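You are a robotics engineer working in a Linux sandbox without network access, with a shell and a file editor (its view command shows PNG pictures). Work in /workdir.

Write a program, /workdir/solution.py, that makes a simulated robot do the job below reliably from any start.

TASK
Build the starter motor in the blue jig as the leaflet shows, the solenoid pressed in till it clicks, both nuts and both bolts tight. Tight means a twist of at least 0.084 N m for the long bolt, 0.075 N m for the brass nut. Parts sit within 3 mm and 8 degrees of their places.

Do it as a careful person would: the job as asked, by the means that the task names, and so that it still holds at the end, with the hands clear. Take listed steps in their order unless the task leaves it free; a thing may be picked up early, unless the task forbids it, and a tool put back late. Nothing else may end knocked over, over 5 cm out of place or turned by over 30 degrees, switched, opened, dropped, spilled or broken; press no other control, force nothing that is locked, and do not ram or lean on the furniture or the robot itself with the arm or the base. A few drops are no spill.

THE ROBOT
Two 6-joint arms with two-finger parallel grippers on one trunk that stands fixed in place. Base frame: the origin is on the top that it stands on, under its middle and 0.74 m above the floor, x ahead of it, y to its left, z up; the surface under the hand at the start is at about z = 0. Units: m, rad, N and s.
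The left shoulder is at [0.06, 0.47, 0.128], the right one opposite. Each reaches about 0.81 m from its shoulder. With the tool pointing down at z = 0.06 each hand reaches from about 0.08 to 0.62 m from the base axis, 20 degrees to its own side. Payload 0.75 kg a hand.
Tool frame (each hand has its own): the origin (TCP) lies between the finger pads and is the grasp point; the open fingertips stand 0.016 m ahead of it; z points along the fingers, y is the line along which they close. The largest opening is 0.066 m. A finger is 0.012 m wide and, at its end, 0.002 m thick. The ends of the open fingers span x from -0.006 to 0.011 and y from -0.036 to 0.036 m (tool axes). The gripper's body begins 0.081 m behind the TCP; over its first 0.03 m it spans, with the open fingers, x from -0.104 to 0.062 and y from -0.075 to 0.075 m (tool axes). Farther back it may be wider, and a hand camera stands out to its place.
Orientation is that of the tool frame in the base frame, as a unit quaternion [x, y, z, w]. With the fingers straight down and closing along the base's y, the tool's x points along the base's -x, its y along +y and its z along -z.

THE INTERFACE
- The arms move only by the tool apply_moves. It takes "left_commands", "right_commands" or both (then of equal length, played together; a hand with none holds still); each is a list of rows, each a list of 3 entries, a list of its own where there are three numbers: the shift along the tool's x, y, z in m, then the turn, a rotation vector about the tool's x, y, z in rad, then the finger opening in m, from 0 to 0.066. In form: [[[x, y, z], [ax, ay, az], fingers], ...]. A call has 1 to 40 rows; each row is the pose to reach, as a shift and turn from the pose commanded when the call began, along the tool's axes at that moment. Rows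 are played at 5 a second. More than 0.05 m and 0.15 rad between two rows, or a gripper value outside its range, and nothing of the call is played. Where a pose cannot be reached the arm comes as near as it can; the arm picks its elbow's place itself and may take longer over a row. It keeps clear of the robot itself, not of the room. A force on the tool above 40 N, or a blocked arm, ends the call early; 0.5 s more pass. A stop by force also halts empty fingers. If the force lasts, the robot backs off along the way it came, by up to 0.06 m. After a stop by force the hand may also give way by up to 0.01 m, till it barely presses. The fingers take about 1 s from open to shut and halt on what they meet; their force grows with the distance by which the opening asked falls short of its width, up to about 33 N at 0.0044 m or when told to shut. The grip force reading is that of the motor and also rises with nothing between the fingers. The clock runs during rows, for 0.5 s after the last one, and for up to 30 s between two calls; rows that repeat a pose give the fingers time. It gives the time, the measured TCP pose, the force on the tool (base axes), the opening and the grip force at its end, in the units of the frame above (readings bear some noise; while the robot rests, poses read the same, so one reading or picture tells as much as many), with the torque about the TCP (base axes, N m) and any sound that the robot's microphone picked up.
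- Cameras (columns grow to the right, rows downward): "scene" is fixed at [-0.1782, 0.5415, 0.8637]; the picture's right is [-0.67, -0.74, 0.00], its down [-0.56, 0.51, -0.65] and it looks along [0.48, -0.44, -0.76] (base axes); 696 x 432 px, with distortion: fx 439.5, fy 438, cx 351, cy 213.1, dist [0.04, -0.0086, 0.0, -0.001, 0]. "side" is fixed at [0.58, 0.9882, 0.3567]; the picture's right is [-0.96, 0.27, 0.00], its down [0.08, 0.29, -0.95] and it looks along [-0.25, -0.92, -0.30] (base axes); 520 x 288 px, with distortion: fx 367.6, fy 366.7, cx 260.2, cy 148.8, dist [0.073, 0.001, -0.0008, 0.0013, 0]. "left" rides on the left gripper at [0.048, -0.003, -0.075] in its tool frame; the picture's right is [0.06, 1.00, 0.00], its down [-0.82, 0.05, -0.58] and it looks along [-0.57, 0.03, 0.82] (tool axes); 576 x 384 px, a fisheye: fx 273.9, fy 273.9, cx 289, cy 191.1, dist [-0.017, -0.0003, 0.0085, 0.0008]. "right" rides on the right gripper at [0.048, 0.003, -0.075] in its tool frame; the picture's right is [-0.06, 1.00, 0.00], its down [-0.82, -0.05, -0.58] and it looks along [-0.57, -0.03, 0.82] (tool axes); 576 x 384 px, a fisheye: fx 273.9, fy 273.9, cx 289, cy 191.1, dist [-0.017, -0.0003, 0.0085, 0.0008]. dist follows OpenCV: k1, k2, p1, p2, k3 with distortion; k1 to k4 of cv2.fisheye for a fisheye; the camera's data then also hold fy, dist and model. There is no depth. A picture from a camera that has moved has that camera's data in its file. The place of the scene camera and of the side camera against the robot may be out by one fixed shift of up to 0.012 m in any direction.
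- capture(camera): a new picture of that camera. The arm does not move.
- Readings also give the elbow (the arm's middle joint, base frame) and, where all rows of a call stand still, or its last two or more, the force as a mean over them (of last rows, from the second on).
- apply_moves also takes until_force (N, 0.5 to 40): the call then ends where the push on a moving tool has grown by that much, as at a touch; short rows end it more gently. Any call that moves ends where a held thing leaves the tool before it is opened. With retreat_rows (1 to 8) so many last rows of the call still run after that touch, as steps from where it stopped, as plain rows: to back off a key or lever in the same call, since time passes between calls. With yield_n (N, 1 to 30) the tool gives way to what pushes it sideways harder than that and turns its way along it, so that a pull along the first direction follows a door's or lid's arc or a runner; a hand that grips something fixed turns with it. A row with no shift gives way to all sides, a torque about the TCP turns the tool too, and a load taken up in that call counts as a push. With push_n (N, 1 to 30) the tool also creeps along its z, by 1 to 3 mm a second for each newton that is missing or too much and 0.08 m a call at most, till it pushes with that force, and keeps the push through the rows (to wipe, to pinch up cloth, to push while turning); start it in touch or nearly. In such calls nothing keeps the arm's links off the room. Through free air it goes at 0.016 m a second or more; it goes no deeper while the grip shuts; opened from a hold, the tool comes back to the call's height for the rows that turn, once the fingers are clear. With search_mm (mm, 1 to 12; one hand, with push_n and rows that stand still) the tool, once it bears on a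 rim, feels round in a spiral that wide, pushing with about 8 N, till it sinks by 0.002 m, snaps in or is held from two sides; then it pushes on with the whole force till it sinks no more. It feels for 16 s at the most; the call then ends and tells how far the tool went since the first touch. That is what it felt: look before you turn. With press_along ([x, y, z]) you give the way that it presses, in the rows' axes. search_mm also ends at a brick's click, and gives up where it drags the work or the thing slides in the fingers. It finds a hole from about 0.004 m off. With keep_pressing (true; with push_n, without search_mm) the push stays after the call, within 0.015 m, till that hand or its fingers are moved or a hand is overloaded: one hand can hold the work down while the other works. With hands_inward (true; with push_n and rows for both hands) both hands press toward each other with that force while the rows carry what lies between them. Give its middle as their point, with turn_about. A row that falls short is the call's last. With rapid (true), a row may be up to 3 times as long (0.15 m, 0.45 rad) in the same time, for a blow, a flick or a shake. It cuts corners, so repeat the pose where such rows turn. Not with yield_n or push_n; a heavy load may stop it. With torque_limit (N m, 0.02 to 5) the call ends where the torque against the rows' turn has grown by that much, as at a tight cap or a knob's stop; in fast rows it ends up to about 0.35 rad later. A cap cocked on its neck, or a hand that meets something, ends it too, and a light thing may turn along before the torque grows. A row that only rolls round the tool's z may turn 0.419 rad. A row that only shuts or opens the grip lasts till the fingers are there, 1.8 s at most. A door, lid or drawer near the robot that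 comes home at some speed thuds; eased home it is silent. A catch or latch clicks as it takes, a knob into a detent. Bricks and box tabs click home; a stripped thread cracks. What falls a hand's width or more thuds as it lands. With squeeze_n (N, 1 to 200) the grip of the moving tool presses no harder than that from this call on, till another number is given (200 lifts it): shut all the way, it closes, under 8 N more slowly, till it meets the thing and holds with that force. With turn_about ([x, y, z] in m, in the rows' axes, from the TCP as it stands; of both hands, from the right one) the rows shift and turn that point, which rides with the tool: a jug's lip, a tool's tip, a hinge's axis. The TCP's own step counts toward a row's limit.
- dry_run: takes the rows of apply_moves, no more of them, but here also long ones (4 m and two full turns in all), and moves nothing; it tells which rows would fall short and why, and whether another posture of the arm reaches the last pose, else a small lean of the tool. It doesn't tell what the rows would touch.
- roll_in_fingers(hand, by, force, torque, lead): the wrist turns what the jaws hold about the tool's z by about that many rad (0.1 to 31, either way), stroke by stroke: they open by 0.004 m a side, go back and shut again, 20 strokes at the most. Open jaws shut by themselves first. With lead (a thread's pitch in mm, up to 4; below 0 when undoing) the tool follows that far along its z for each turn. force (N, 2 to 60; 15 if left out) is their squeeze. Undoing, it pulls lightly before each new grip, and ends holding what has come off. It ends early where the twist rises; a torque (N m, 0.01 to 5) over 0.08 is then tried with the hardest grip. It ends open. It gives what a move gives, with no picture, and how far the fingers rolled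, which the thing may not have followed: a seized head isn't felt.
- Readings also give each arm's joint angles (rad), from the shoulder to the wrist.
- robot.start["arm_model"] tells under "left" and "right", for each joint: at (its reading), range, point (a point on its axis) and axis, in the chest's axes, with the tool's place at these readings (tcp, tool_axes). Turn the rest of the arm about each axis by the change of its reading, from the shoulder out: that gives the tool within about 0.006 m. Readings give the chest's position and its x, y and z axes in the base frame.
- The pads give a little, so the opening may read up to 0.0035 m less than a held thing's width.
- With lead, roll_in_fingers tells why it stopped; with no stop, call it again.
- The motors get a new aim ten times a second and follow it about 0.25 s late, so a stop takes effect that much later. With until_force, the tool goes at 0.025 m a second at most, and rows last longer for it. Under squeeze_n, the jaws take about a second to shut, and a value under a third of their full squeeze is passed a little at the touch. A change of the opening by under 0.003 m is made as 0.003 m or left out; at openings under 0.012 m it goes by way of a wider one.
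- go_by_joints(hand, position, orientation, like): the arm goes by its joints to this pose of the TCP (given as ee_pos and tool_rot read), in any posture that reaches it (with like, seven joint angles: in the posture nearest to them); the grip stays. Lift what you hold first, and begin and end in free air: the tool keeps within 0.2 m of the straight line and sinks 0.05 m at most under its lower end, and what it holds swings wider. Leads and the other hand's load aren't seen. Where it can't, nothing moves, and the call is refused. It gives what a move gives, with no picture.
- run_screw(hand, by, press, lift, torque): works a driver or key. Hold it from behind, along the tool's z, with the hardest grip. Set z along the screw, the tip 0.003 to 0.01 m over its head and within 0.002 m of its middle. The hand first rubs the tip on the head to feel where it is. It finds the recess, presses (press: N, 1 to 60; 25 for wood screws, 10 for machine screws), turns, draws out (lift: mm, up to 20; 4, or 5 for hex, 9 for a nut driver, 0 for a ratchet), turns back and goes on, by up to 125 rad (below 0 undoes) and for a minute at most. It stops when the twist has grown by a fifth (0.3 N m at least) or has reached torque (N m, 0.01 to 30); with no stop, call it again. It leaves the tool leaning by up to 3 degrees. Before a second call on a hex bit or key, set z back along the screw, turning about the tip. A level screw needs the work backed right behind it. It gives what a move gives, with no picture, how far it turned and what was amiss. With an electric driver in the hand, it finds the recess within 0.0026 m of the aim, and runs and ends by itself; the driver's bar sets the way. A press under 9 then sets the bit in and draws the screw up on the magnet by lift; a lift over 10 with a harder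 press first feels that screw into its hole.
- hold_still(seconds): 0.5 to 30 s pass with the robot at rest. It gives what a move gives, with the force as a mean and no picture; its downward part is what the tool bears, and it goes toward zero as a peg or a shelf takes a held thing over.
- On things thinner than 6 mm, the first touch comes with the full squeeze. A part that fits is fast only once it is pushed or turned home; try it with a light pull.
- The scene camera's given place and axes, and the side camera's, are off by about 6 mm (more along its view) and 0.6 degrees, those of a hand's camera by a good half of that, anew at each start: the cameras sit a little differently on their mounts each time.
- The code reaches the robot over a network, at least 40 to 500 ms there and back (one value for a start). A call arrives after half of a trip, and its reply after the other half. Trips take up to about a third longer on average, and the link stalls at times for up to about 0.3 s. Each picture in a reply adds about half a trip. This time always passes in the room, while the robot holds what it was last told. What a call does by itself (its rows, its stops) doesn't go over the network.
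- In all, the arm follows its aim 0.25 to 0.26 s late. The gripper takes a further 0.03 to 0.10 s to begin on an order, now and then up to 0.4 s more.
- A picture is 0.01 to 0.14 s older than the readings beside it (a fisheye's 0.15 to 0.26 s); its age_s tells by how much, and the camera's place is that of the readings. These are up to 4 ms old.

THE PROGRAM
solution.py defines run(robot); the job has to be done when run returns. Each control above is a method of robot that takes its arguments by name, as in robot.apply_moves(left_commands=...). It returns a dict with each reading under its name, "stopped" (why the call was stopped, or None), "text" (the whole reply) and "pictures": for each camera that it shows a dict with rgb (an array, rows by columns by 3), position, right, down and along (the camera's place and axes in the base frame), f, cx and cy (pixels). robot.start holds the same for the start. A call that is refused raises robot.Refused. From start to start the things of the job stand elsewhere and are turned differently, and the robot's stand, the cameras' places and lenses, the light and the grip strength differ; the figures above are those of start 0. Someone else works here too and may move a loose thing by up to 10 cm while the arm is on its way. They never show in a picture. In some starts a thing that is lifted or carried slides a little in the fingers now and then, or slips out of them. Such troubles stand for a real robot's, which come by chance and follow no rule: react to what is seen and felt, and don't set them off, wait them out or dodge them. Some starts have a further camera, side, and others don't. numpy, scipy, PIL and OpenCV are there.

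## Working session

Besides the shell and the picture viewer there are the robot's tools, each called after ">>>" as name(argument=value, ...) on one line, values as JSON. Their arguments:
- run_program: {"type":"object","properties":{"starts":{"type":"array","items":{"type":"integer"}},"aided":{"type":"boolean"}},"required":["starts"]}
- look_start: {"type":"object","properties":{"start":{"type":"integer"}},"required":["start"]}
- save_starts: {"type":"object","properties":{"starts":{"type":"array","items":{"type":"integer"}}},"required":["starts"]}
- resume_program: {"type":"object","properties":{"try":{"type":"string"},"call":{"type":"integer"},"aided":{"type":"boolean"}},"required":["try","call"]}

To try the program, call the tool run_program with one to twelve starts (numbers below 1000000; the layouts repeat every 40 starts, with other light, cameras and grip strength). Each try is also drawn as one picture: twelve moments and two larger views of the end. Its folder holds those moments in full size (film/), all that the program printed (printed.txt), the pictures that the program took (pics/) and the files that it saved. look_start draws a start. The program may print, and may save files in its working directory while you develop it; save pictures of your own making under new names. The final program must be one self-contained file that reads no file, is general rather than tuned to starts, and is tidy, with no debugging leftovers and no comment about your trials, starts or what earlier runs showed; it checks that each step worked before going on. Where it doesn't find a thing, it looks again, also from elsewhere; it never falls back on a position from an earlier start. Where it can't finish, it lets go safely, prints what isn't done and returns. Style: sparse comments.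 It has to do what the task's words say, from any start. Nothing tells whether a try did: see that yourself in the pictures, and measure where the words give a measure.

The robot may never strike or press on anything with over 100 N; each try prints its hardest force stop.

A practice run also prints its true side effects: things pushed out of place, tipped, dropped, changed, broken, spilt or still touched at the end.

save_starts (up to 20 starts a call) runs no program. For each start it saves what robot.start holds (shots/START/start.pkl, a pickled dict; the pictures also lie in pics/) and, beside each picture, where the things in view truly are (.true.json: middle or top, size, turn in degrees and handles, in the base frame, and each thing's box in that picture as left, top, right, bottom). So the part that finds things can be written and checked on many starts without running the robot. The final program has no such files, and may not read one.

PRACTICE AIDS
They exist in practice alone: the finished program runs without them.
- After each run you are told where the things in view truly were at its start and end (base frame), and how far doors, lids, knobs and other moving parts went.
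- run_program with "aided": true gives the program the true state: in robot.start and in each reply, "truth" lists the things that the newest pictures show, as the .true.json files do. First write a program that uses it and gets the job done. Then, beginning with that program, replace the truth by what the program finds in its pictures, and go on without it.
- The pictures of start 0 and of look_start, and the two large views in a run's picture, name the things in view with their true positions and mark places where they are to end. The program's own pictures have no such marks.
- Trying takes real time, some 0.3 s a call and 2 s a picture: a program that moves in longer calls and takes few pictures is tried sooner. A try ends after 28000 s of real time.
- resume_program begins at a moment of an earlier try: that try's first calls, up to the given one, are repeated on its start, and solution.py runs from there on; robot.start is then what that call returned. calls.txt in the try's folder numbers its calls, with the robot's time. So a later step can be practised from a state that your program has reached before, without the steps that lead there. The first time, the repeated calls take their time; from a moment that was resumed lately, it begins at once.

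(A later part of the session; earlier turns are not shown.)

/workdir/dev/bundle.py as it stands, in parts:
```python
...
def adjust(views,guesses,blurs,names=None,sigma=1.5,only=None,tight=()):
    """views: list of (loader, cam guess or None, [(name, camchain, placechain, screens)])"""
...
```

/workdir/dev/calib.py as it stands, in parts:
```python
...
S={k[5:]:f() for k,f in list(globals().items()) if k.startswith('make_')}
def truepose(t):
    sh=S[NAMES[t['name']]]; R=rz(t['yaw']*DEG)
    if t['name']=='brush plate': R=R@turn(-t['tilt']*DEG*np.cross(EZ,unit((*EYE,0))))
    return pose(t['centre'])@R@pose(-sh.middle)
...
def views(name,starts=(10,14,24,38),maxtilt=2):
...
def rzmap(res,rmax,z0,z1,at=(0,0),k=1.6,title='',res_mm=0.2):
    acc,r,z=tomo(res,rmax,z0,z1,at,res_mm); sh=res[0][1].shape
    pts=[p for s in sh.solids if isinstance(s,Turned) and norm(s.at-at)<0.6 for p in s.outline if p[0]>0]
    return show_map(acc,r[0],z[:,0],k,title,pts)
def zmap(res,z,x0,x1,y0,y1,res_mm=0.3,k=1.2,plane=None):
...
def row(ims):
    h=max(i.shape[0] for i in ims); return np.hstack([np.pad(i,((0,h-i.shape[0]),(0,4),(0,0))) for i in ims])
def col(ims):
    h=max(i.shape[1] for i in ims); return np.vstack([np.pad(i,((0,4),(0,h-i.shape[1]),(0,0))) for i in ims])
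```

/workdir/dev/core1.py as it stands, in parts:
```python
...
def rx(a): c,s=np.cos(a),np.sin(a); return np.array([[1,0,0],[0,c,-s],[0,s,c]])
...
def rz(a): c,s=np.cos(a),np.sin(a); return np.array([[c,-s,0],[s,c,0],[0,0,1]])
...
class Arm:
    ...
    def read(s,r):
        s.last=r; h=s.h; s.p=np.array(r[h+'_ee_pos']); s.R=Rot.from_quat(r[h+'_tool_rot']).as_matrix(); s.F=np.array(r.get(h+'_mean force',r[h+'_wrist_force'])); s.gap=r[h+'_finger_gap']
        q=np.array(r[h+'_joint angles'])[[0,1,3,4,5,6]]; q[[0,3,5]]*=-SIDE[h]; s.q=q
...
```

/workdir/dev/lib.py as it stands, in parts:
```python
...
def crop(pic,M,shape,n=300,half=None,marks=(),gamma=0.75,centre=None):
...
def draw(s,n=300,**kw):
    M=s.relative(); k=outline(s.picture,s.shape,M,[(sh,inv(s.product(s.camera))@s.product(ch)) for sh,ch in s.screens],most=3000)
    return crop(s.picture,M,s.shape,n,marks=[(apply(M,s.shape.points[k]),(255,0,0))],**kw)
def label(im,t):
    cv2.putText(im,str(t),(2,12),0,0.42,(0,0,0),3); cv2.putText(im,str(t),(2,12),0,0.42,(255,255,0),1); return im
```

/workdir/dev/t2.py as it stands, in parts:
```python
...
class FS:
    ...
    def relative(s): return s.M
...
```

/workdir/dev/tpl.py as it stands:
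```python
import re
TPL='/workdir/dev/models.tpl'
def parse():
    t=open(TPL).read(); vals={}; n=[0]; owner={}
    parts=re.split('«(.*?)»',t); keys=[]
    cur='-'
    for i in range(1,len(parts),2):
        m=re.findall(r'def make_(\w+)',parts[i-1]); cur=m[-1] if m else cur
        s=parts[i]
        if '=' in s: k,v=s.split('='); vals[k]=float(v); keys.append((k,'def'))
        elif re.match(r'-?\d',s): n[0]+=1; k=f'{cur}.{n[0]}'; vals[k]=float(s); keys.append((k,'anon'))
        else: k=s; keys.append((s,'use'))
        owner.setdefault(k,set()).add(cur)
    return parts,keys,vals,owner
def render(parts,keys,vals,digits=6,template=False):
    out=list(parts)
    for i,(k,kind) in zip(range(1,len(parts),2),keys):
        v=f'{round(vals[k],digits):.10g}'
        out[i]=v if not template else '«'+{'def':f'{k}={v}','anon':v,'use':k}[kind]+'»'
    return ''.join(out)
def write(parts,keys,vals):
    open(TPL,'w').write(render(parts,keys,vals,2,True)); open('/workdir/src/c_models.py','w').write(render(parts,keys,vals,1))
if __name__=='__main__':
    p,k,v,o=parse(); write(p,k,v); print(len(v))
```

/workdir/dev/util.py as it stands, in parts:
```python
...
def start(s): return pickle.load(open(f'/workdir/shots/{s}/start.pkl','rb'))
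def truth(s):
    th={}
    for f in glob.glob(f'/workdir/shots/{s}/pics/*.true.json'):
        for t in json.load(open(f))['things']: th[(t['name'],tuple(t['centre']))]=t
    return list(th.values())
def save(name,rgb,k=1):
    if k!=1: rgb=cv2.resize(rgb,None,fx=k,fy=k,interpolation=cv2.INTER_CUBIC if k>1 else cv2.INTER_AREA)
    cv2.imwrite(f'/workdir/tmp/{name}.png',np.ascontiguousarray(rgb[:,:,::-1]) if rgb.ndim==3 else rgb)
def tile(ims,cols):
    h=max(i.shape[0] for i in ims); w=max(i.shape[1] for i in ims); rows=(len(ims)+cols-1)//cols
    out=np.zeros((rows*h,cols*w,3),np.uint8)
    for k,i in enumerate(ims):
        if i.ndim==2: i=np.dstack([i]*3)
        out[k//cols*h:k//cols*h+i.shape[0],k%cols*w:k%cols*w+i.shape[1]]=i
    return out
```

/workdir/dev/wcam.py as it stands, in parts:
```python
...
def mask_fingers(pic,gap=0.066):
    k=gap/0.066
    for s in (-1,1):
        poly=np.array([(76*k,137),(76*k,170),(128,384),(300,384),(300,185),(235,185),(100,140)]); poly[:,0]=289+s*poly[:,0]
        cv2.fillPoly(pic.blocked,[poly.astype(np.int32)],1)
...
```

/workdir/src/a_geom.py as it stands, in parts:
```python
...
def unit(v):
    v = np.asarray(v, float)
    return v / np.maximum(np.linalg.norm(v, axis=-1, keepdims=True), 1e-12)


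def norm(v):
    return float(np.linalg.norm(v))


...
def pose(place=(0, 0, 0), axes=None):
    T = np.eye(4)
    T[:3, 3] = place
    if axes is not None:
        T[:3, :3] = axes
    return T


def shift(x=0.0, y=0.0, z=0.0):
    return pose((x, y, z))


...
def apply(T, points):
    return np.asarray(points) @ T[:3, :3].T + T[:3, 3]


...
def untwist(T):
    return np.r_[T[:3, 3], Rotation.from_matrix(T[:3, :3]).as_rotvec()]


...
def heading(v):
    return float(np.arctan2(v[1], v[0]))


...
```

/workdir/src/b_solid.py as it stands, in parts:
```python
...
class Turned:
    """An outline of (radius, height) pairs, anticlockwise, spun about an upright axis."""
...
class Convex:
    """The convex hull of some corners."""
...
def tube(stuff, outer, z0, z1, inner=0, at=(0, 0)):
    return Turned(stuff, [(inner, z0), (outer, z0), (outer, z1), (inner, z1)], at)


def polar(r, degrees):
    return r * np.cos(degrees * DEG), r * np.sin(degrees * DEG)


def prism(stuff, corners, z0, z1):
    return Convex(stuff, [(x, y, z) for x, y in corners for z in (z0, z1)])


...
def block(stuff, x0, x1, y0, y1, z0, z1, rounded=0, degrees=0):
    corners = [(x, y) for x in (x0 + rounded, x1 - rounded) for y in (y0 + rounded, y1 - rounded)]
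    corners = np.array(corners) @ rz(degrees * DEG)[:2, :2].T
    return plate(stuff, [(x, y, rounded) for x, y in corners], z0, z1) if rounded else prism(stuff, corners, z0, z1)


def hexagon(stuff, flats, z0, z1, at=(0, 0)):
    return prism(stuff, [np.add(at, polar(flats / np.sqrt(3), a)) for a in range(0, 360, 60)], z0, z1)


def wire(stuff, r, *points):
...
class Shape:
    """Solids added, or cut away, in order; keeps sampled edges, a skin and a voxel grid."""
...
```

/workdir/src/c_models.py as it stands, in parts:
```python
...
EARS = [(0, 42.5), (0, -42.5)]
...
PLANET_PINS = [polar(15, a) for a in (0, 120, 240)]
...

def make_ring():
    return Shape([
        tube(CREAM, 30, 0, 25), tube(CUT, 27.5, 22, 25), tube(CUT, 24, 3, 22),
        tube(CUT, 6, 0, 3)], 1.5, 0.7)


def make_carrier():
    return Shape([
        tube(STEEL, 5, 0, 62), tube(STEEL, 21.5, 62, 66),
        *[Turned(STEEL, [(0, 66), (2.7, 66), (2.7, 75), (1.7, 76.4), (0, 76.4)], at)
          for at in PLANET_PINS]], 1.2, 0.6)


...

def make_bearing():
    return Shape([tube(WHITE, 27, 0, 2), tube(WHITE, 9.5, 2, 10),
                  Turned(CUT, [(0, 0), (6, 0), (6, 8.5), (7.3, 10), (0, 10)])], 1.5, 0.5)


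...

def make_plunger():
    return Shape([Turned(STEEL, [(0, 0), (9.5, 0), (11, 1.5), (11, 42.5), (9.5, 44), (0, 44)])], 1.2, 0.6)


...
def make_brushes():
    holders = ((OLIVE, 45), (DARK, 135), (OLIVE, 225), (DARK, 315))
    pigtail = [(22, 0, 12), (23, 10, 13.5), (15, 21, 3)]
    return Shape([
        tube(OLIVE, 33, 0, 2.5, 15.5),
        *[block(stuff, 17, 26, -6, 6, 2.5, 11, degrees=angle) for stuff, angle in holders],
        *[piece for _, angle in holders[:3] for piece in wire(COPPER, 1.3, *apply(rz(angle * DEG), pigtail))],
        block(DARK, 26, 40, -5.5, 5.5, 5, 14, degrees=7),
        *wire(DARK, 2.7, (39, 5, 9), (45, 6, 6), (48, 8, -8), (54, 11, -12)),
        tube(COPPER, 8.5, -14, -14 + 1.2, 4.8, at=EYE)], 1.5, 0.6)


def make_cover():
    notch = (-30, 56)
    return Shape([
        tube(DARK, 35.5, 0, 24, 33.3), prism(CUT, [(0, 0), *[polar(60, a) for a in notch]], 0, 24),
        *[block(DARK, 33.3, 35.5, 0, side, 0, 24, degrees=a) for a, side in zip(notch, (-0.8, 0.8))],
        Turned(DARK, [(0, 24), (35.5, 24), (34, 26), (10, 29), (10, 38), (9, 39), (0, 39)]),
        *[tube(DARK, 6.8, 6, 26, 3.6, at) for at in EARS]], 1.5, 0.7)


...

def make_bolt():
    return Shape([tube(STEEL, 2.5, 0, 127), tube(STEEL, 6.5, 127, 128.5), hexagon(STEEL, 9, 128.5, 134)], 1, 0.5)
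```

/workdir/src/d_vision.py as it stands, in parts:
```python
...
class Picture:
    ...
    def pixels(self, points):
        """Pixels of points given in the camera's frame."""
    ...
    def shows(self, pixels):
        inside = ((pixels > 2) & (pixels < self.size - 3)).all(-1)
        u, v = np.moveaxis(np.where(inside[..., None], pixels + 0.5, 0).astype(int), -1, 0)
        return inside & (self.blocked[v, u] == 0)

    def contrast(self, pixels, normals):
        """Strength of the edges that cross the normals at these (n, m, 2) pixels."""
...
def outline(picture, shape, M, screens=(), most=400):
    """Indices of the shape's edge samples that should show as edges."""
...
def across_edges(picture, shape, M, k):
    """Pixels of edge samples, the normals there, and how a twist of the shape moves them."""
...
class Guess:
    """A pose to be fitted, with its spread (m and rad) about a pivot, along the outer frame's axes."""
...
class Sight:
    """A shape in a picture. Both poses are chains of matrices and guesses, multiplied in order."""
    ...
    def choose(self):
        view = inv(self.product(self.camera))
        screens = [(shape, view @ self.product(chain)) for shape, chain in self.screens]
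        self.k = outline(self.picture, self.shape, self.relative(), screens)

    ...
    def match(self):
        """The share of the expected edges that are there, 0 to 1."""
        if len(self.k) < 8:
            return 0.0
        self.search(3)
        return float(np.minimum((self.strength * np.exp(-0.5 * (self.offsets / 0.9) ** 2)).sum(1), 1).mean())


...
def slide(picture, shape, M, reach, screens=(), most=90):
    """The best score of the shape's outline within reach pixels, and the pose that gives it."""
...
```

```bash
cd /workdir/dev && cat > b2.py <<'E'
from bundle import *
def loader(p):
    def f():
        pic=Picture(p); mask_fingers(pic); return pic
    return f
db=pickle.load(open('db.pkl','rb'))
state=pickle.load(open('state.pkl','rb')) if os.path.exists('state.pkl') else {}
guesses=[]; views=[]; things={}
for s in (10,5,3,22,14,24,38):
    th=[]
    for t in truth(s):
        if t['name'] in NAMES and (t['tilt']<=1 or t['tilt']==8):
            n=NAMES[t['name']]; g=Guess(truepose(t),[0.0004,0.0004,0.0004] if n not in('brushes','nose') else [0.003,0.003,0.003 if n=='brushes' else 0.0002],np.array([0.5,0.5,0.5])*DEG*(4 if n=='brushes' else 1),S[n].middle)
            g.T=state.get((s,t['name'],tuple(t['centre'])),g.T); g.key=(s,t['name'],tuple(t['centre'])); th.append((n,g))
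    mine=[(Picture(p),T) for s_,p,T in db if s_==s][:32]
    if (s,'jig') in state: J=state[s,'jig']
    else:
        xs,ys=np.meshgrid(np.arange(0.26,0.36,0.002),np.arange(-0.12,0.1,0.002)); sh=S['jig']; k=np.flatnonzero(sh.crease&(sh.points[:,2]>0.053))[:120]; R=rz(-np.pi/2); sc=0
        for pic,T in mine:
            P=apply(R,sh.points[k])[:,None]+np.c_[xs.ravel(),ys.ravel(),0*xs.ravel()]; uv=pic.pixels(apply(inv(T),P)); c=P[:,len(xs.ravel())//2]
            n=unit(pic.pixels(apply(inv(T),c+apply(R,sh.tangents[k])*1e-5))-pic.pixels(apply(inv(T),c)))[:,::-1]*[1,-1]; g=pic.contrast(uv,n); sc=sc+(g/(g+6)).mean(0); pic._slopes=None
        J=pose((xs.ravel()[sc.argmax()],ys.ravel()[sc.argmax()],0))@R
    g=Guess(pose((J[0,3],J[1,3],0))@rz(-np.pi/2),[0.005,0.005,1e-5],[1e-4,1e-4,0.02]); g.T=J; g.key=(s,'jig'); th.append(('jig',g)); things[s]=th; guesses+=[g for _,g in th]
for i,(s,p,T) in enumerate(db):
    pic=loader(p)(); cam=Guess(pic.given,0.015,0.06); cam.T=T=state.get(i,T); cam.key=i
    near=[(n,g) for n,g in things[s] if pic.shows(pic.pixels(apply(inv(T)@g.T,S[n].middle))) and norm(apply(g.T,S[n].middle)-T[:3,3])<0.42]
    items=[]
    for n,g in near:
        c=apply(inv(T)@g.T,S[n].middle); scr=[]
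        for m,h in near:
            e=apply(inv(T)@h.T,S[m].middle)
            if h is not g and norm(e)<norm(c) and norm(unit(e)-unit(c))<(S[n].radius/norm(c)+S[m].radius/norm(e))*0.8: scr.append((m,[h]))
        items.append((n,[cam],[g],scr))
    views.append((loader(p),cam,items))
if __name__=='__main__':
    adjust(views,guesses,eval(sys.argv[1]))
    pickle.dump({g.key:g.T for g in guesses+[v[1] for v in views]},open('state.pkl','wb'))
    print([(s,(things[s][-1][1].T[:2,3]*1e3).round(1),round(heading(things[s][-1][1].T[:,0])/DEG,2)) for s in things])
E
time python3 b2.py "(2,1.5,1.5,1,1,0.8)"
```

```text
2 7s nose 0.47 plan 0.58 bear 0.65 ring 0.55 cove 0.55 arma 0.58 carr 0.49 pini 0.51 jig 0.43 barr 0.65 plun 0.53 bolt 0.25 brus 0.38 sole 0.47
1.5 8s nose 0.59 plan 0.69 bear 0.67 ring 0.58 cove 0.59 arma 0.60 carr 0.48 pini 0.59 jig 0.66 barr 0.66 plun 0.46 bolt 0.32 brus 0.44 sole 0.50
1.5 8s nose 0.65 plan 0.77 bear 0.68 ring 0.66 cove 0.63 arma 0.62 carr 0.47 pini 0.62 jig 0.69 barr 0.69 plun 0.48 bolt 0.41 brus 0.48 sole 0.50
1 8s nose 0.64 plan 0.68 bear 0.66 ring 0.64 cove 0.64 arma 0.61 carr 0.47 pini 0.62 jig 0.69 barr 0.68 plun 0.48 bolt 0.41 brus 0.50 sole 0.51
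1 8s nose 0.65 plan 0.72 bear 0.73 ring 0.57 cove 0.67 arma 0.62 carr 0.51 pini 0.64 jig 0.72 barr 0.71 plun 0.50 bolt 0.44 brus 0.48 sole 0.54
0.8 8s nose 0.64 plan 0.72 bear 0.68 ring 0.64 cove 0.67 arma 0.62 carr 0.53 pini 0.65 jig 0.71 barr 0.72 plun 0.50 bolt 0.43 brus 0.48 sole 0.51
pina:-55.0>-54.4 ear:42.5>41.9 pp:15.0>16.7 jig.1:-94.0>-94.7 jig.2:104.0>105.0 jig.4:62.0>60.2 jig.9:45.0>44.1 jig.12:-55.0>-55.7 jig.15:30.0>28.3 pt:62.0>62.6 jig.20:-82.0>-82.8 jig.22:-53.0>-53.8 jig.23:49.0>48.3 f0:15.0>18.9 nose.25:38.0>39.6 f1:23.0>20.0 nose.27:33.0>35.1 t0:60.0>56.6 t1:70.0>67.4 nose.32:20.0>22.2 key:84.0>84.7 n1:14.0>15.6 n2:31.0>31.8 nose.37:34.0>32.4 n4:58.0>54.7 s1:61.0>59.3 nose.40:43.0>42.3 pinion.43:12.5>11.4 p1:22.0>23.2 pinion.44:9.0>8.3 p2:30.0>31.2 pinion.45:17.0>16.2 pinion.46:33.0>34.6 pinion.47:54.0>54.7 pinion.48:17.0>18.1 p4:57.0>57.9 pinion.51:7.0>7.9 ring.53:27.5>30.2 r0:3.0>4.1 carrier.56:5.0>5.6 c1:66.0>65.2 c2:2.7>5.0 planet.60:8.7>10.3 b0:2.0>0.9 bearing.62:9.5>8.4 b1:6.0>8.9 bearing.64:7.3>8.2 armature.68:20.0>19.3 armature.70:21.0>21.9 a2:32.0>32.7 a3:74.0>72.9 armature.74:82.0>80.3 armature.77:3.0>3.7 g0:9.5>10.6 o1:66.0>66.7 o2:77.0>75.5 brushes.107:26.0>27.2 brushes.108:1.3>0.4 brushes.112:14.0>13.3 cover.129:34.0>35.2 cover.130:26.0>24.6 cover.131:29.0>27.1 cover.133:9.0>10.1 cover.136:26.0>25.3 w1:128.5>127.1 bolt.143:9.0>10.2
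[(10, array([324.8, -29.8]), -90.01), (5, array([325. , -29.9]), -89.99), (3, array([324.4, -80.1]), -90.01), (22, array([324.7, -30.1]), -89.96), (14, array([324.9, -29.9]), -90.04), (24, array([325.5, -79.8]), -89.8), (38, array([325.3, -30. ]), -89.86)]
real	0m59.786s
user	0m59.422s
sys	0m0.548s
```

```bash
cd /workdir/dev && cat > v1.py <<'E'
from b2 import *
def close(name,dmax=0.23,most=30,refit=False):
    out=[]
    for (load,cam,items),(s,_,_) in zip(views,db):
        for n,cc,pc,scr in items:
            if n==name and not scr:
                si=Sight(None,cc,S[n],pc); c=apply(si.relative(),S[n].middle)
                if norm(c)<dmax and c[2]/norm(c)>0.85: out.append((norm(c)+(0 if s in(10,5) else 0.03),s,si,load))
    out.sort(key=lambda x:x[0]); res=[]
    for d,s,si,load in out[:most]:
        si.picture=load(); si.choose(); res.append((s,si,si.match()))
    return res
if __name__=='__main__':
    r1=[rzmap(close('pinion'),24,-3,80,title='pinion'),rzmap(close('carrier'),25,-3,80,title='carrier'),rzmap(close('armature',0.27),26,-3,123,title='arm',k=1.1),rzmap(close('nose',0.3),45,-3,76,title='nose'),rzmap(close('nose',0.3),32,30,76,at=SIDE_BORE,title='nose side')]
    r2=[rzmap(close('ring'),33,-3,28,title='ring',k=1.8),rzmap(close('bearing'),30,-3,14,title='bear',k=1.8),rzmap(close('planet'),12,-3,16,title='planet',k=2),rzmap(close('cover'),40,-3,42,title='cover',k=1.4),zmap(close('carrier'),66,-25,25,-25,25,0.2,1.1)]
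    save('o',col([row(r1),row(r2)]))
E
python3 v1.py
```

```text
(no output)
```

View /workdir/tmp/o.png

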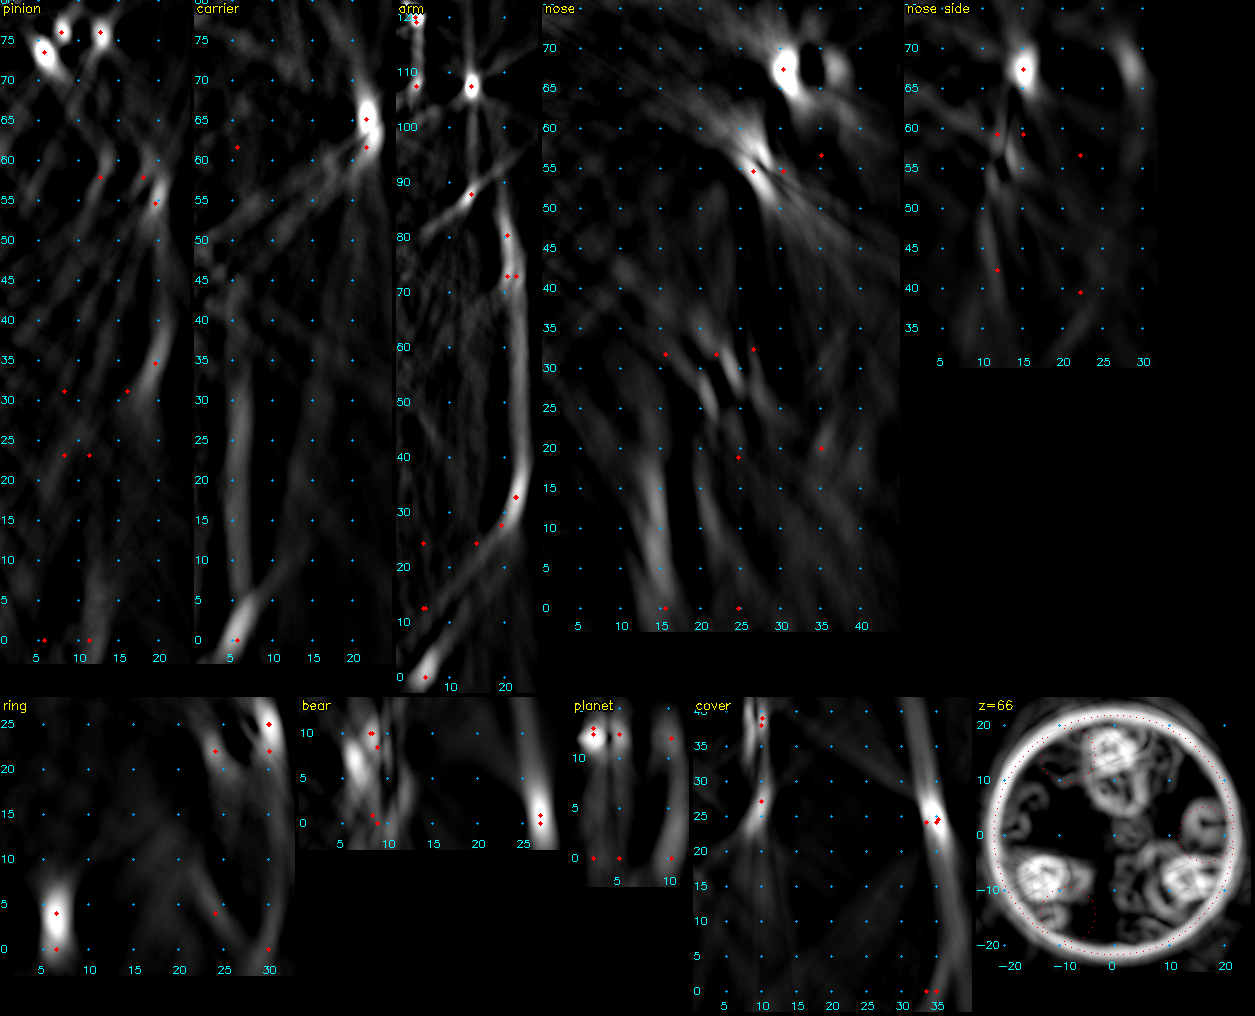

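```bash
cd /workdir/dev && cat > sub.py <<'E'
def sub(name,text,f='/workdir/dev/models.tpl'):
    s=open(f).read(); a=s.find(f'def make_{name}(')
    if a<0: s=s.rstrip('\n')+'\n\n\n'+text.strip('\n')+'\n\n'
    else:
        b=s.find('\n\n\n',a); b=len(s.rstrip('\n')) if b<0 else b; s=s[:a]+text.strip('\n')+s[b:]
    open(f,'w').write(s)
E
python3 - <<'E'
from sub import *
import re
s=open('models.tpl').read(); s=re.sub(r'«pp=.*?», a\) for a in \(0, 120, 240\)','«pp=15», a) for a in (90, 210, 330)',s); s=s.replace('«1.3»','1.3'); s=re.sub(r'wire\(COPPER, «.*?»','wire(COPPER, 1.3',s); s=re.sub(r'«f0=.*?»','«f0=14»',s); open('models.tpl','w').write(s)
sub('ring','''
def make_ring():
    return Shape([
        tube(CREAM, «29.9», 0, 25), tube(CUT, 27.4, «r1=22», 25), tube(CUT, «24», «r0=4», «r1»),
        tube(CUT, «6.4», 0, «r0»)], 1.5, 0.7)''')
sub('carrier','''
def make_carrier():
    return Shape([
        tube(STEEL, «5.4», 0, «c0=61.5»), tube(STEEL, «21.5», «c0», «c1=65.2»),
        *[Turned(STEEL, [(0, «c1»), («c2=2.7», «c1»), («c2», «c3=75»), («c2» - 1.2, «c3» + 1.3), (0, «c3» + 1.3)], at)
          for at in PLANET_PINS]], 1.2, 0.6)''')
sub('bearing','''
def make_bearing():
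    return Shape([tube(WHITE, «26.8», 0, 2), tube(WHITE, «10.5», 2, «b2=10»),
                  Turned(CUT, [(0, 0), («b1=6.3», 0), («b1», «7.5»), («8.3», «b2»), (0, «b2»)])], 1.5, 0.5)''')
sub('plunger','''
def make_plunger():
    return Shape([Turned(STEEL, [(0, 0), («g1=11» - 1.5, 0), («g1», 1.5), («g1», 42.5), («g1» - 1.5, 44), (0, 44)])], 1.2, 0.6)''')
sub('cover','''
def make_cover():
    notch = («na=-30», «nb=56»)
    return Shape([
        tube(DARK, «v0=35», 0, «v1=22.5», 33.3), prism(CUT, [(0, 0), *[polar(60, a) for a in notch]], 0, «v1»),
        *[block(DARK, 33.3, «v0», 0, side, 0, «v1», degrees=a) for a, side in zip(notch, (-0.8, 0.8))],
        Turned(DARK, [(0, «v1»), («v0», «v1»), («v0», «25»), («v2=10», «27»), («v2», «v4=38.5»), (0, «v4»)]),
        *[tube(DARK, «6.8», «6», «25.3», «3.6», at) for at in EARS]], 1.5, 0.7)''')
sub('bolt','''
def make_bolt():
    return Shape([tube(STEEL, «2.7», 0, «w0=126.5»), tube(STEEL, «6.5», «w0», «w0» + 1.5), hexagon(STEEL, «10», «w0» + 1.5, 134)], 1, 0.5)''')
E
python3 tpl.py; sed -i "s/'carrier'/'carrier'/" b2.py; python3 - <<'E'
import pickle
st=pickle.load(open('/workdir/dev/state.pkl','rb'))
pickle.dump({k:v for k,v in st.items() if not(isinstance(k,tuple) and k[1] in('planet carrier','bearing plate'))},open('/workdir/dev/state.pkl','wb'))
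E
python3 b2.py "(1.2,1,0.8,0.7)"; cat > v2.py <<'E'
from v1 import *
ims=[]
for a in sys.argv[2:]:
    n,idx=a.split(':'); r=close(n,0.33,14)
    ims+=[label(draw(r[int(i)][1],int(sys.argv[1]),half=S[n].radius*0.9),f'{n} {r[int(i)][0]} {r[int(i)][2]:.2f}') for i in idx.split(',')]
save('o',tile(ims,1360//int(sys.argv[1])))
E
python3 v2.py 340 nose:0,2,4,6 jig:0,3 bolt:0,3 brushes:0,2 bearing:0 solenoid:1
```

```text
202
1.2 7s nose 0.63 plan 0.69 bear 0.64 ring 0.58 cove 0.64 arma 0.64 carr 0.63 pini 0.64 jig 0.71 barr 0.71 plun 0.45 bolt 0.42 brus 0.51 sole 0.53
1 7s nose 0.64 plan 0.72 bear 0.66 ring 0.60 cove 0.68 arma 0.62 carr 0.67 pini 0.65 jig 0.72 barr 0.70 plun 0.55 bolt 0.44 brus 0.50 sole 0.52
0.8 7s nose 0.64 plan 0.72 bear 0.66 ring 0.60 cove 0.69 arma 0.64 carr 0.66 pini 0.66 jig 0.73 barr 0.71 plun 0.55 bolt 0.44 brus 0.48 sole 0.55
0.7 7s nose 0.62 plan 0.72 bear 0.66 ring 0.60 cove 0.69 arma 0.64 carr 0.67 pini 0.65 jig 0.72 barr 0.72 plun 0.55 bolt 0.44 brus 0.50 sole 0.55
f0:14.0>12.3 t0:56.6>55.9 t1:67.4>66.8 nose.32:22.2>23.2 n1:15.6>16.3 nose.37:32.4>30.9 n4:54.7>53.9 s1:59.3>58.4 p1:23.2>23.9 pinion.47:54.7>55.4 a3:72.9>72.1 armature.71:80.3>79.4 o2:75.5>74.9 brushes.94:22.7>22.0 v1:22.5>23.2 cover.124:25.0>23.7 cover.125:27.0>26.1 cover.128:25.3>24.7 w0:126.5>125.5
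[(10, array([325. , -29.7]), -89.98), (5, array([325. , -29.8]), -90.0), (3, array([324.6, -80.1]), -90.0), (22, array([324.7, -30.2]), -89.95), (14, array([325. , -29.9]), -90.06), (24, array([325.3, -79.7]), -89.88), (38, array([325.3, -29.8]), -89.87)]
```

View /workdir/tmp/o.png

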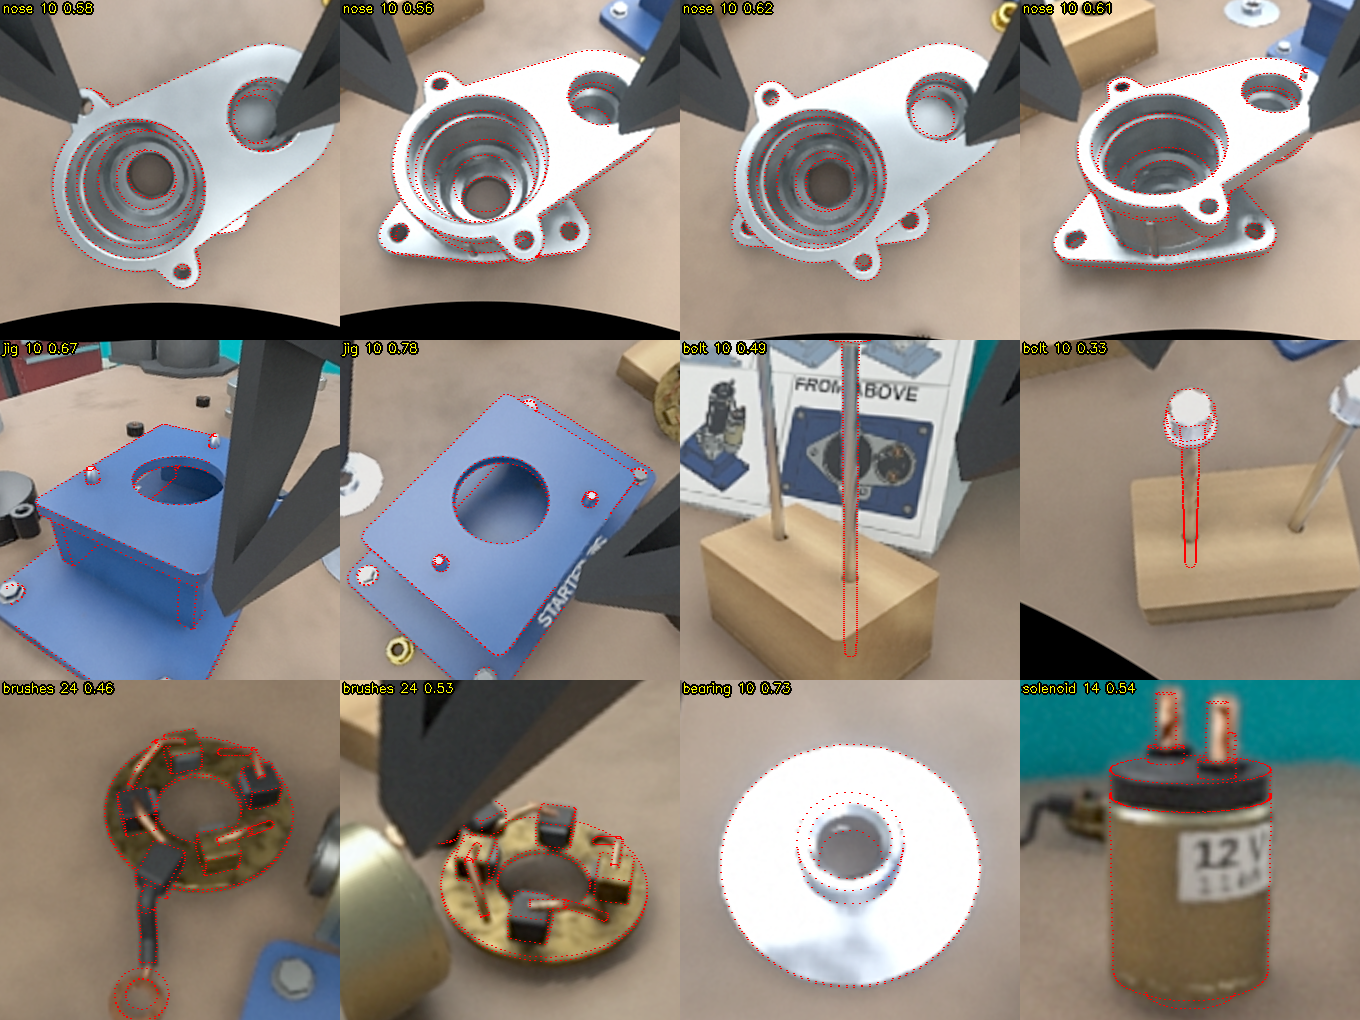

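```bash
cd /workdir/dev && cat > t5.py <<'E'
from calib import *
log=pickle.load(open('../runs/008_start10/log.pkl','rb'))
g=lambda im:(255*(im/255.)**0.55).astype(np.uint8)
a=cv2.resize(g(log[32]['rgb'][120:384,0:288]),None,fx=2,fy=2,interpolation=cv2.INTER_CUBIC)
b=cv2.resize(g(log[34]['rgb'][120:384,100:478]),None,fx=2,fy=2,interpolation=cv2.INTER_CUBIC)
fv=[x[3] for x in pickle.load(open('../runs/009_start10/log.pkl','rb')) if x[0]=='finger']
ims=[]
for p in fv[:7]:
    pic=Picture(p); M=inv(pic.given)@pose(*p['other']); ims.append(crop(pic,np.diag([1,1,1,1.])@M@rx(np.pi),S['nut'],330,half=0.065,centre=np.array([0,0,0.025]),gamma=0.55))
save('o',col([row([a,b]),tile(ims,4)]))
E
python3 t5.py
```

```text
(no output)
```

View /workdir/tmp/o.png

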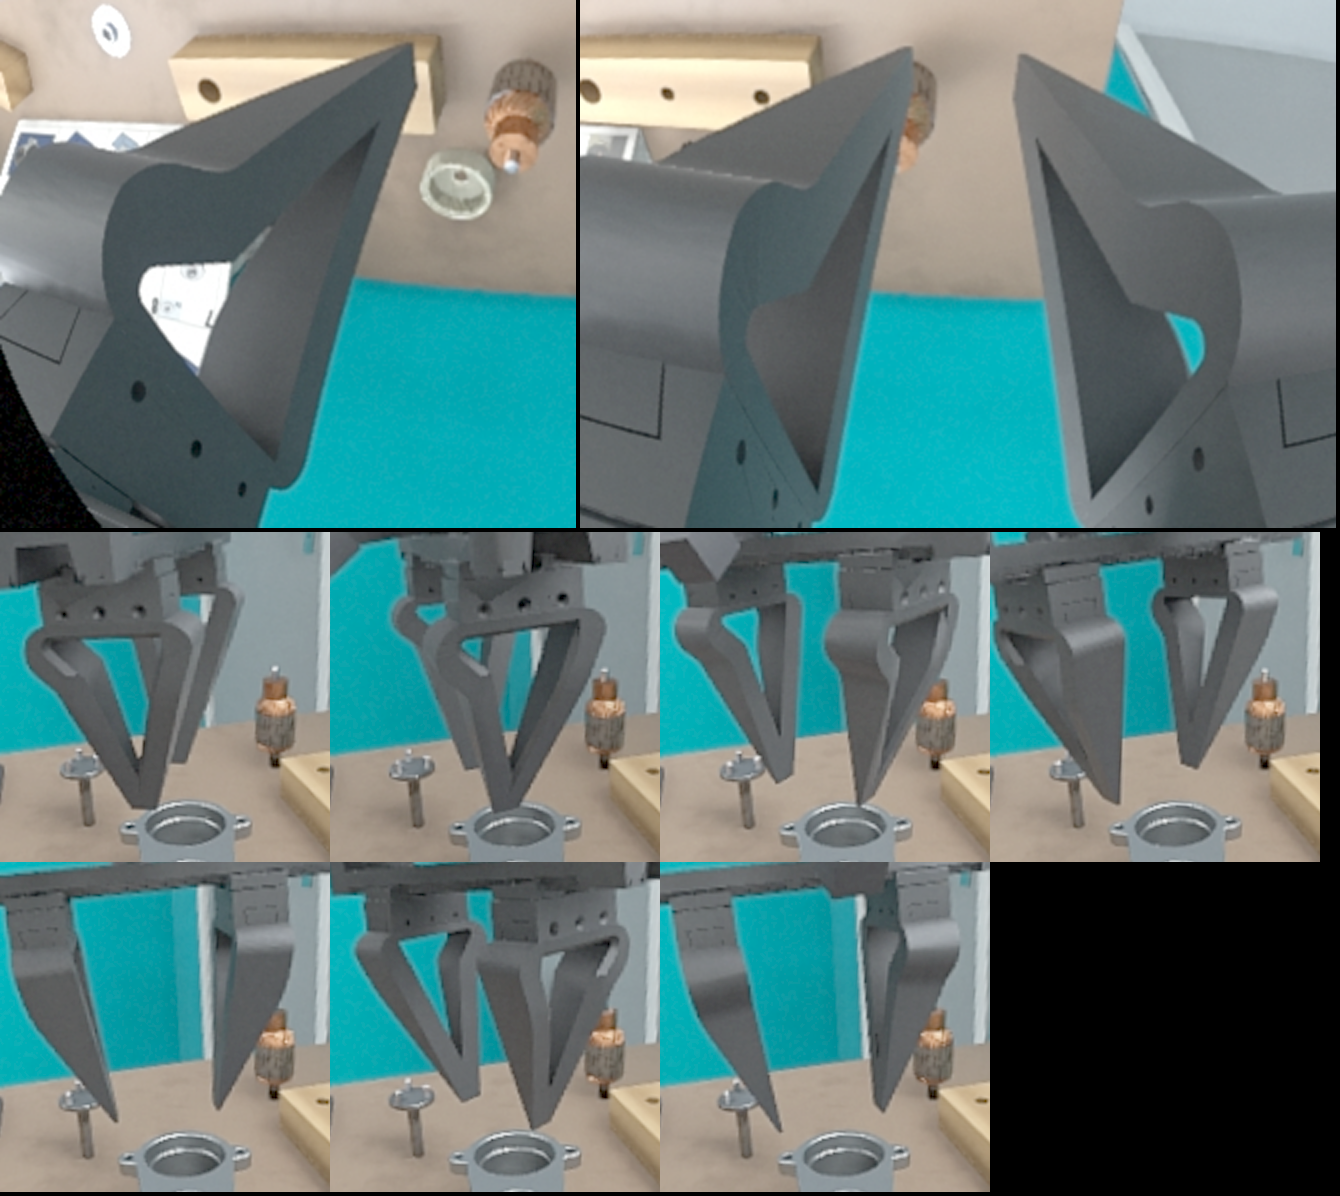

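```bash
cd /workdir/dev && python3 - <<'E'
s=open('models.tpl').read()
a=s.index('def make_jig')
s=s[:a]+'''def finger(side):
    """One finger in the tool's axes, with the inner face of its tip at y = 0."""
    def piece(*corners):
        faces = [(x, «fi=0.11» * («fz=16.5» - z), «ft=1.5» + «fo=0.42» * («fz» - max(z, -38)), z) for x, z in corners]
        return Convex(DARK, [(x, side * y, z) for x, inner, outer, z in faces for y in (inner, outer)])

    knee, back = («fkx=13.5», «fkz=-33.7»), («fbx=-20», -33.7)
    return Shape([piece((«fx0=-4.8», «fz»), («fx1=4.8», «fz»), knee, back),
                  piece(knee, («fq1=21», «fq2=-41»), («fq3=23», -47), (20, -54), («fq4=-27», -54), back),
                  piece((16, -54), (16, -81), (-22, -81), (-22, -54))], 1.2, 1)


def make_fingerp():
    return finger(1)


def make_fingerm():
    return finger(-1)


'''+s[a:]
open('models.tpl','w').write(s)
E
python3 tpl.py; cat > b3.py <<'E'
from bundle import *
FK='fi fz ft fo fkx fkz fbx fx0 fx1 fq1 fq2 fq3 fq4'.split()
def ld(p,own=True):
    def f():
        pic=Picture(p)
        if own: pic.blocked[300:]=1
        return pic
    return f
mounts={}; views=[]
def fingers(cc,pc,gap): return [('fingerp',cc,pc+[shift(y=gap/2)],[('fingerm',pc+[shift(y=-gap/2)])]),('fingerm',cc,pc+[shift(y=-gap/2)],[('fingerp',pc+[shift(y=gap/2)])])]
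def add(key,p,T,gap):
    pic=Picture(p); nominal=inv(T)@pic.given
    if key not in mounts:
        g=mounts[key]=Guess(nominal,0.002,0.005)
        ss=[Sight(ld(p)(),c,S[n],pl) for n,c,pl,_ in fingers([g],[],gap)]; fit(ss,[g],(6,5,4,3,2,1.5))
    views.append((ld(p),None,fingers([mounts[key]],[],gap)))
for s in (10,5,3,22):
    for p in pickle.load(open(f'../runs/008_start{s}/log.pkl','rb'))[32:]: add((s,p['hand']),p,pose(p['tp'],p['tR']),p['gap'])
for s in range(40):
    st=start(s)
    for h in ('left','right'): add((s,h),st['pictures'][h],pose(st[h+'_ee_pos'],Rotation.from_quat(st[h+'_tool_rot']).as_matrix()),st[h+'_finger_gap'])
side=[]
for x in pickle.load(open('../runs/009_start10/log.pkl','rb')):
    if x[0]=='finger':
        p=x[3]; pic=Picture(p); M=inv(pic.given)@pose(*p['other'])
        two=Shape([Convex(DARK,o.hull.points+[0,sg*20,0]) for n,sg in(('fingerp',1),('fingerm',-1)) for o in S[n].solids],2,1.5)
        M=max((slide(pic,two,pose(M[:3,3]*(k-1))@M,40) for k in (0.9,0.95,1,1.05,1.1)),key=lambda r:r[0])[1]
        g=Guess(M,0.01,0.06); fit([Sight(pic,[],two,[g])],[g]); views+=[(ld(p,False),None,fingers([],[g],0.04))]*2; side.append(g)
adjust(views,list(mounts.values())+side,(2,1.5,1,1,0.8),names=['fingerp','fingerm'],only=FK,sigma=3)
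d=np.array([untwist(g.T@inv(g.prior))[3:].tolist()+(g.T[:3,3]-g.prior[:3,3]).tolist() for g in mounts.values()]); print(d.mean(0)*1e3,d.std(0)*1e3)
print({k:v for k,v in tpl.parse()[2].items() if k in FK})
ims=[]
for load,_,items in [views[i] for i in (0,2,3,12,-1,-5,-7,-9)]:
    pic=load(); im=cv2.resize((255*(pic.rgb/255.)**0.6).astype(np.uint8),None,fx=2,fy=2)
    for n,cc,pc,scr in items:
        si=Sight(pic,cc,S[n],pc); si.choose(); uv=((pic.pixels(apply(si.relative(),S[n].points[si.k]))+0.25)*2).round().astype(int); im[uv[:,1],uv[:,0]]=(255,0,0); im[uv[:,1],uv[:,0]+1]=(255,0,0)
    ims.append(im[240:560,250:900] if cc else im[60:380,420:745])
save('o',col([tile(ims[:4],2),tile(ims[4:],4)]))
E
python3 b3.py
```

```text
215
2 1s fing 0.22 fing 0.27
1.5 1s fing 0.13 fing 0.15
1 1s fing 0.07 fing 0.08
1 1s fing 0.08 fing 0.09
0.8 1s fing 0.08 fing 0.09
fo:0.4>-0.2 fkx:13.5>15.3 fkz:-33.7>-32.9 fbx:-20.0>-20.6 fq3:23.0>22.3 fq4:-27.0>-25.6
[ 0.0001 -0.      0.      0.      0.     -0.    ] [0.0005 0.0002 0.0001 0.0001 0.0002 0.0001]
{'fi': 0.39, 'fz': 16.53, 'ft': 1.37, 'fo': -0.22, 'fkx': 15.33, 'fkz': -32.92, 'fbx': -20.63, 'fx0': -4.58, 'fx1': 4.41, 'fq1': 20.67, 'fq2': -40.96, 'fq3': 22.25, 'fq4': -25.65}
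```

View /workdir/tmp/o.png

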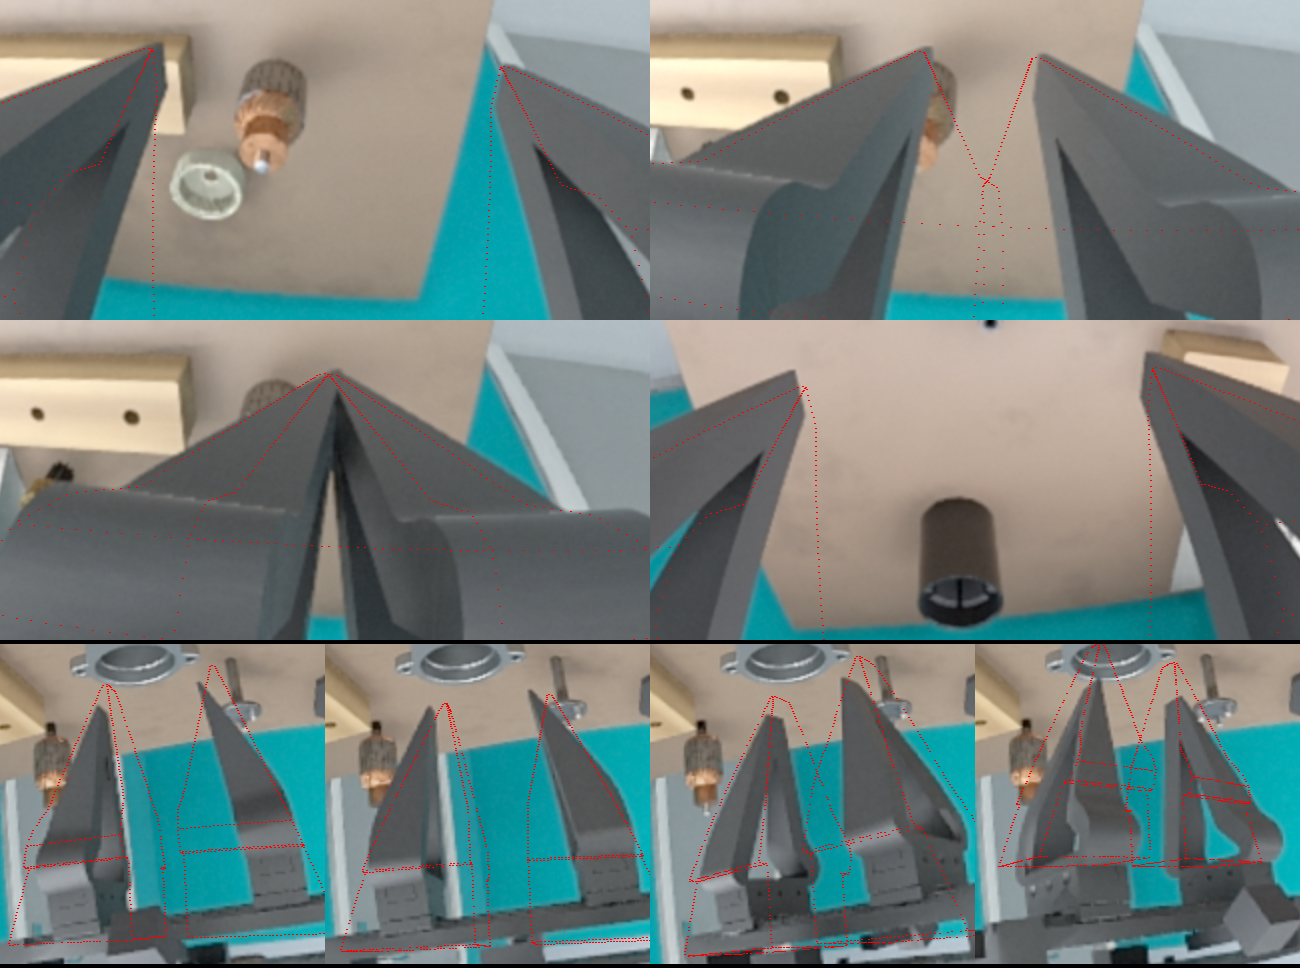

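```bash
cd /workdir/dev && python3 - <<'E'
import re
s=open('models.tpl').read()
a=s.index('def finger(side)'); b=s.index('def make_fingerp')
s=s[:a]+'''def finger(side):
    """One finger in the tool's axes, with the inner face of its tip at y = 0."""
    def piece(*corners):
        faces = [(x, «fi=5.5» * («fz=16.5» - z) / 50, «ft=1.5» + «fo=21» * («fz» - max(z, -36)) / 50, z) for x, z in corners]
        return Convex(DARK, [(x, side * y, z) for x, inner, outer, z in faces for y in (inner, outer)])

    knee, back = («fkx=13.5», -33.7), («fbx=-21», -33.7)
    return Shape([piece((«fx0=-4.8», «fz»), («fx1=4.8», «fz»), knee, back),
                  piece(knee, («fq1=21», «fq2=-41»), («fq3=23», -47), (20, -54), («fq4=-27», -54), back),
                  piece((16, -54), (16, -81), (-22, -81), (-22, -54))], 1.2, 1)


'''+s[b:]
open('models.tpl','w').write(s)
s=open('b3.py').read()
s=s.replace(" fkz "," ").replace("        ss=[Sight(ld(p)()","""        pic=ld(p)(); two=both(gap); M=inv(nominal); k=outline(pic,two,M,most=3000); k=k[two.points[k,2]>-0.03][:150]; px,nr,_=across_edges(pic,two,M,k)
        offs=np.array([(a,b,c) for a in np.arange(-5,5.1,.7) for b in np.arange(-5,5.1,.7) for c in np.arange(-5,5.1,1.25)])*MM
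        c=pic.contrast(pic.pixels(apply(M,two.points[k])[:,None]-offs),nr); g.T=nominal@pose(offs[(c/(c+8)).mean(0).argmax()])
        ss=[Sight(ld(p)()""").replace("(6,5,4,3,2,1.5)","(2,1.5)").replace("def add(","""import functools
@functools.cache
def both(gap): return Shape([Convex(DARK,o.hull.points+[0,sg*gap*500,0]) for n,sg in(('fingerp',1),('fingerm',-1)) for o in S[n].solids],2,1.5)
def add(""").replace("(2,1.5,1,1,0.8)","(3,2,2,1.5,1,1,0.8)").replace("two=Shape([Convex(DARK,o.hull.points+[0,sg*20,0]) for n,sg in(('fingerp',1),('fingerm',-1)) for o in S[n].solids],2,1.5)","two=both(0.04)")
open('b3.py','w').write(s)
E
python3 tpl.py; python3 b3.py
```

```text
214
3 1s fing 0.24 fing 0.29
2 1s fing 0.22 fing 0.26
2 1s fing 0.40 fing 0.44
1.5 1s fing 0.42 fing 0.44
1 1s fing 0.41 fing 0.45
1 1s fing 0.44 fing 0.51
0.8 1s fing 0.45 fing 0.52
fi:5.5>4.9 fz:16.5>14.9 fo:21.0>23.2 fkx:13.5>14.6 fbx:-21.0>-22.2 fq1:21.0>21.9 fq4:-27.0>-28.8
[ 0.0051 -0.702  -0.4964 -3.2512  0.0597 -1.1376] [3.0148 3.3519 3.0762 2.8858 1.8781 3.2552]
{'fi': 4.87, 'fz': 14.88, 'ft': 0.93, 'fo': 23.22, 'fkx': 14.58, 'fbx': -22.21, 'fx0': -4.69, 'fx1': 5.33, 'fq1': 21.88, 'fq2': -41.28, 'fq3': 23.39, 'fq4': -28.84}
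```

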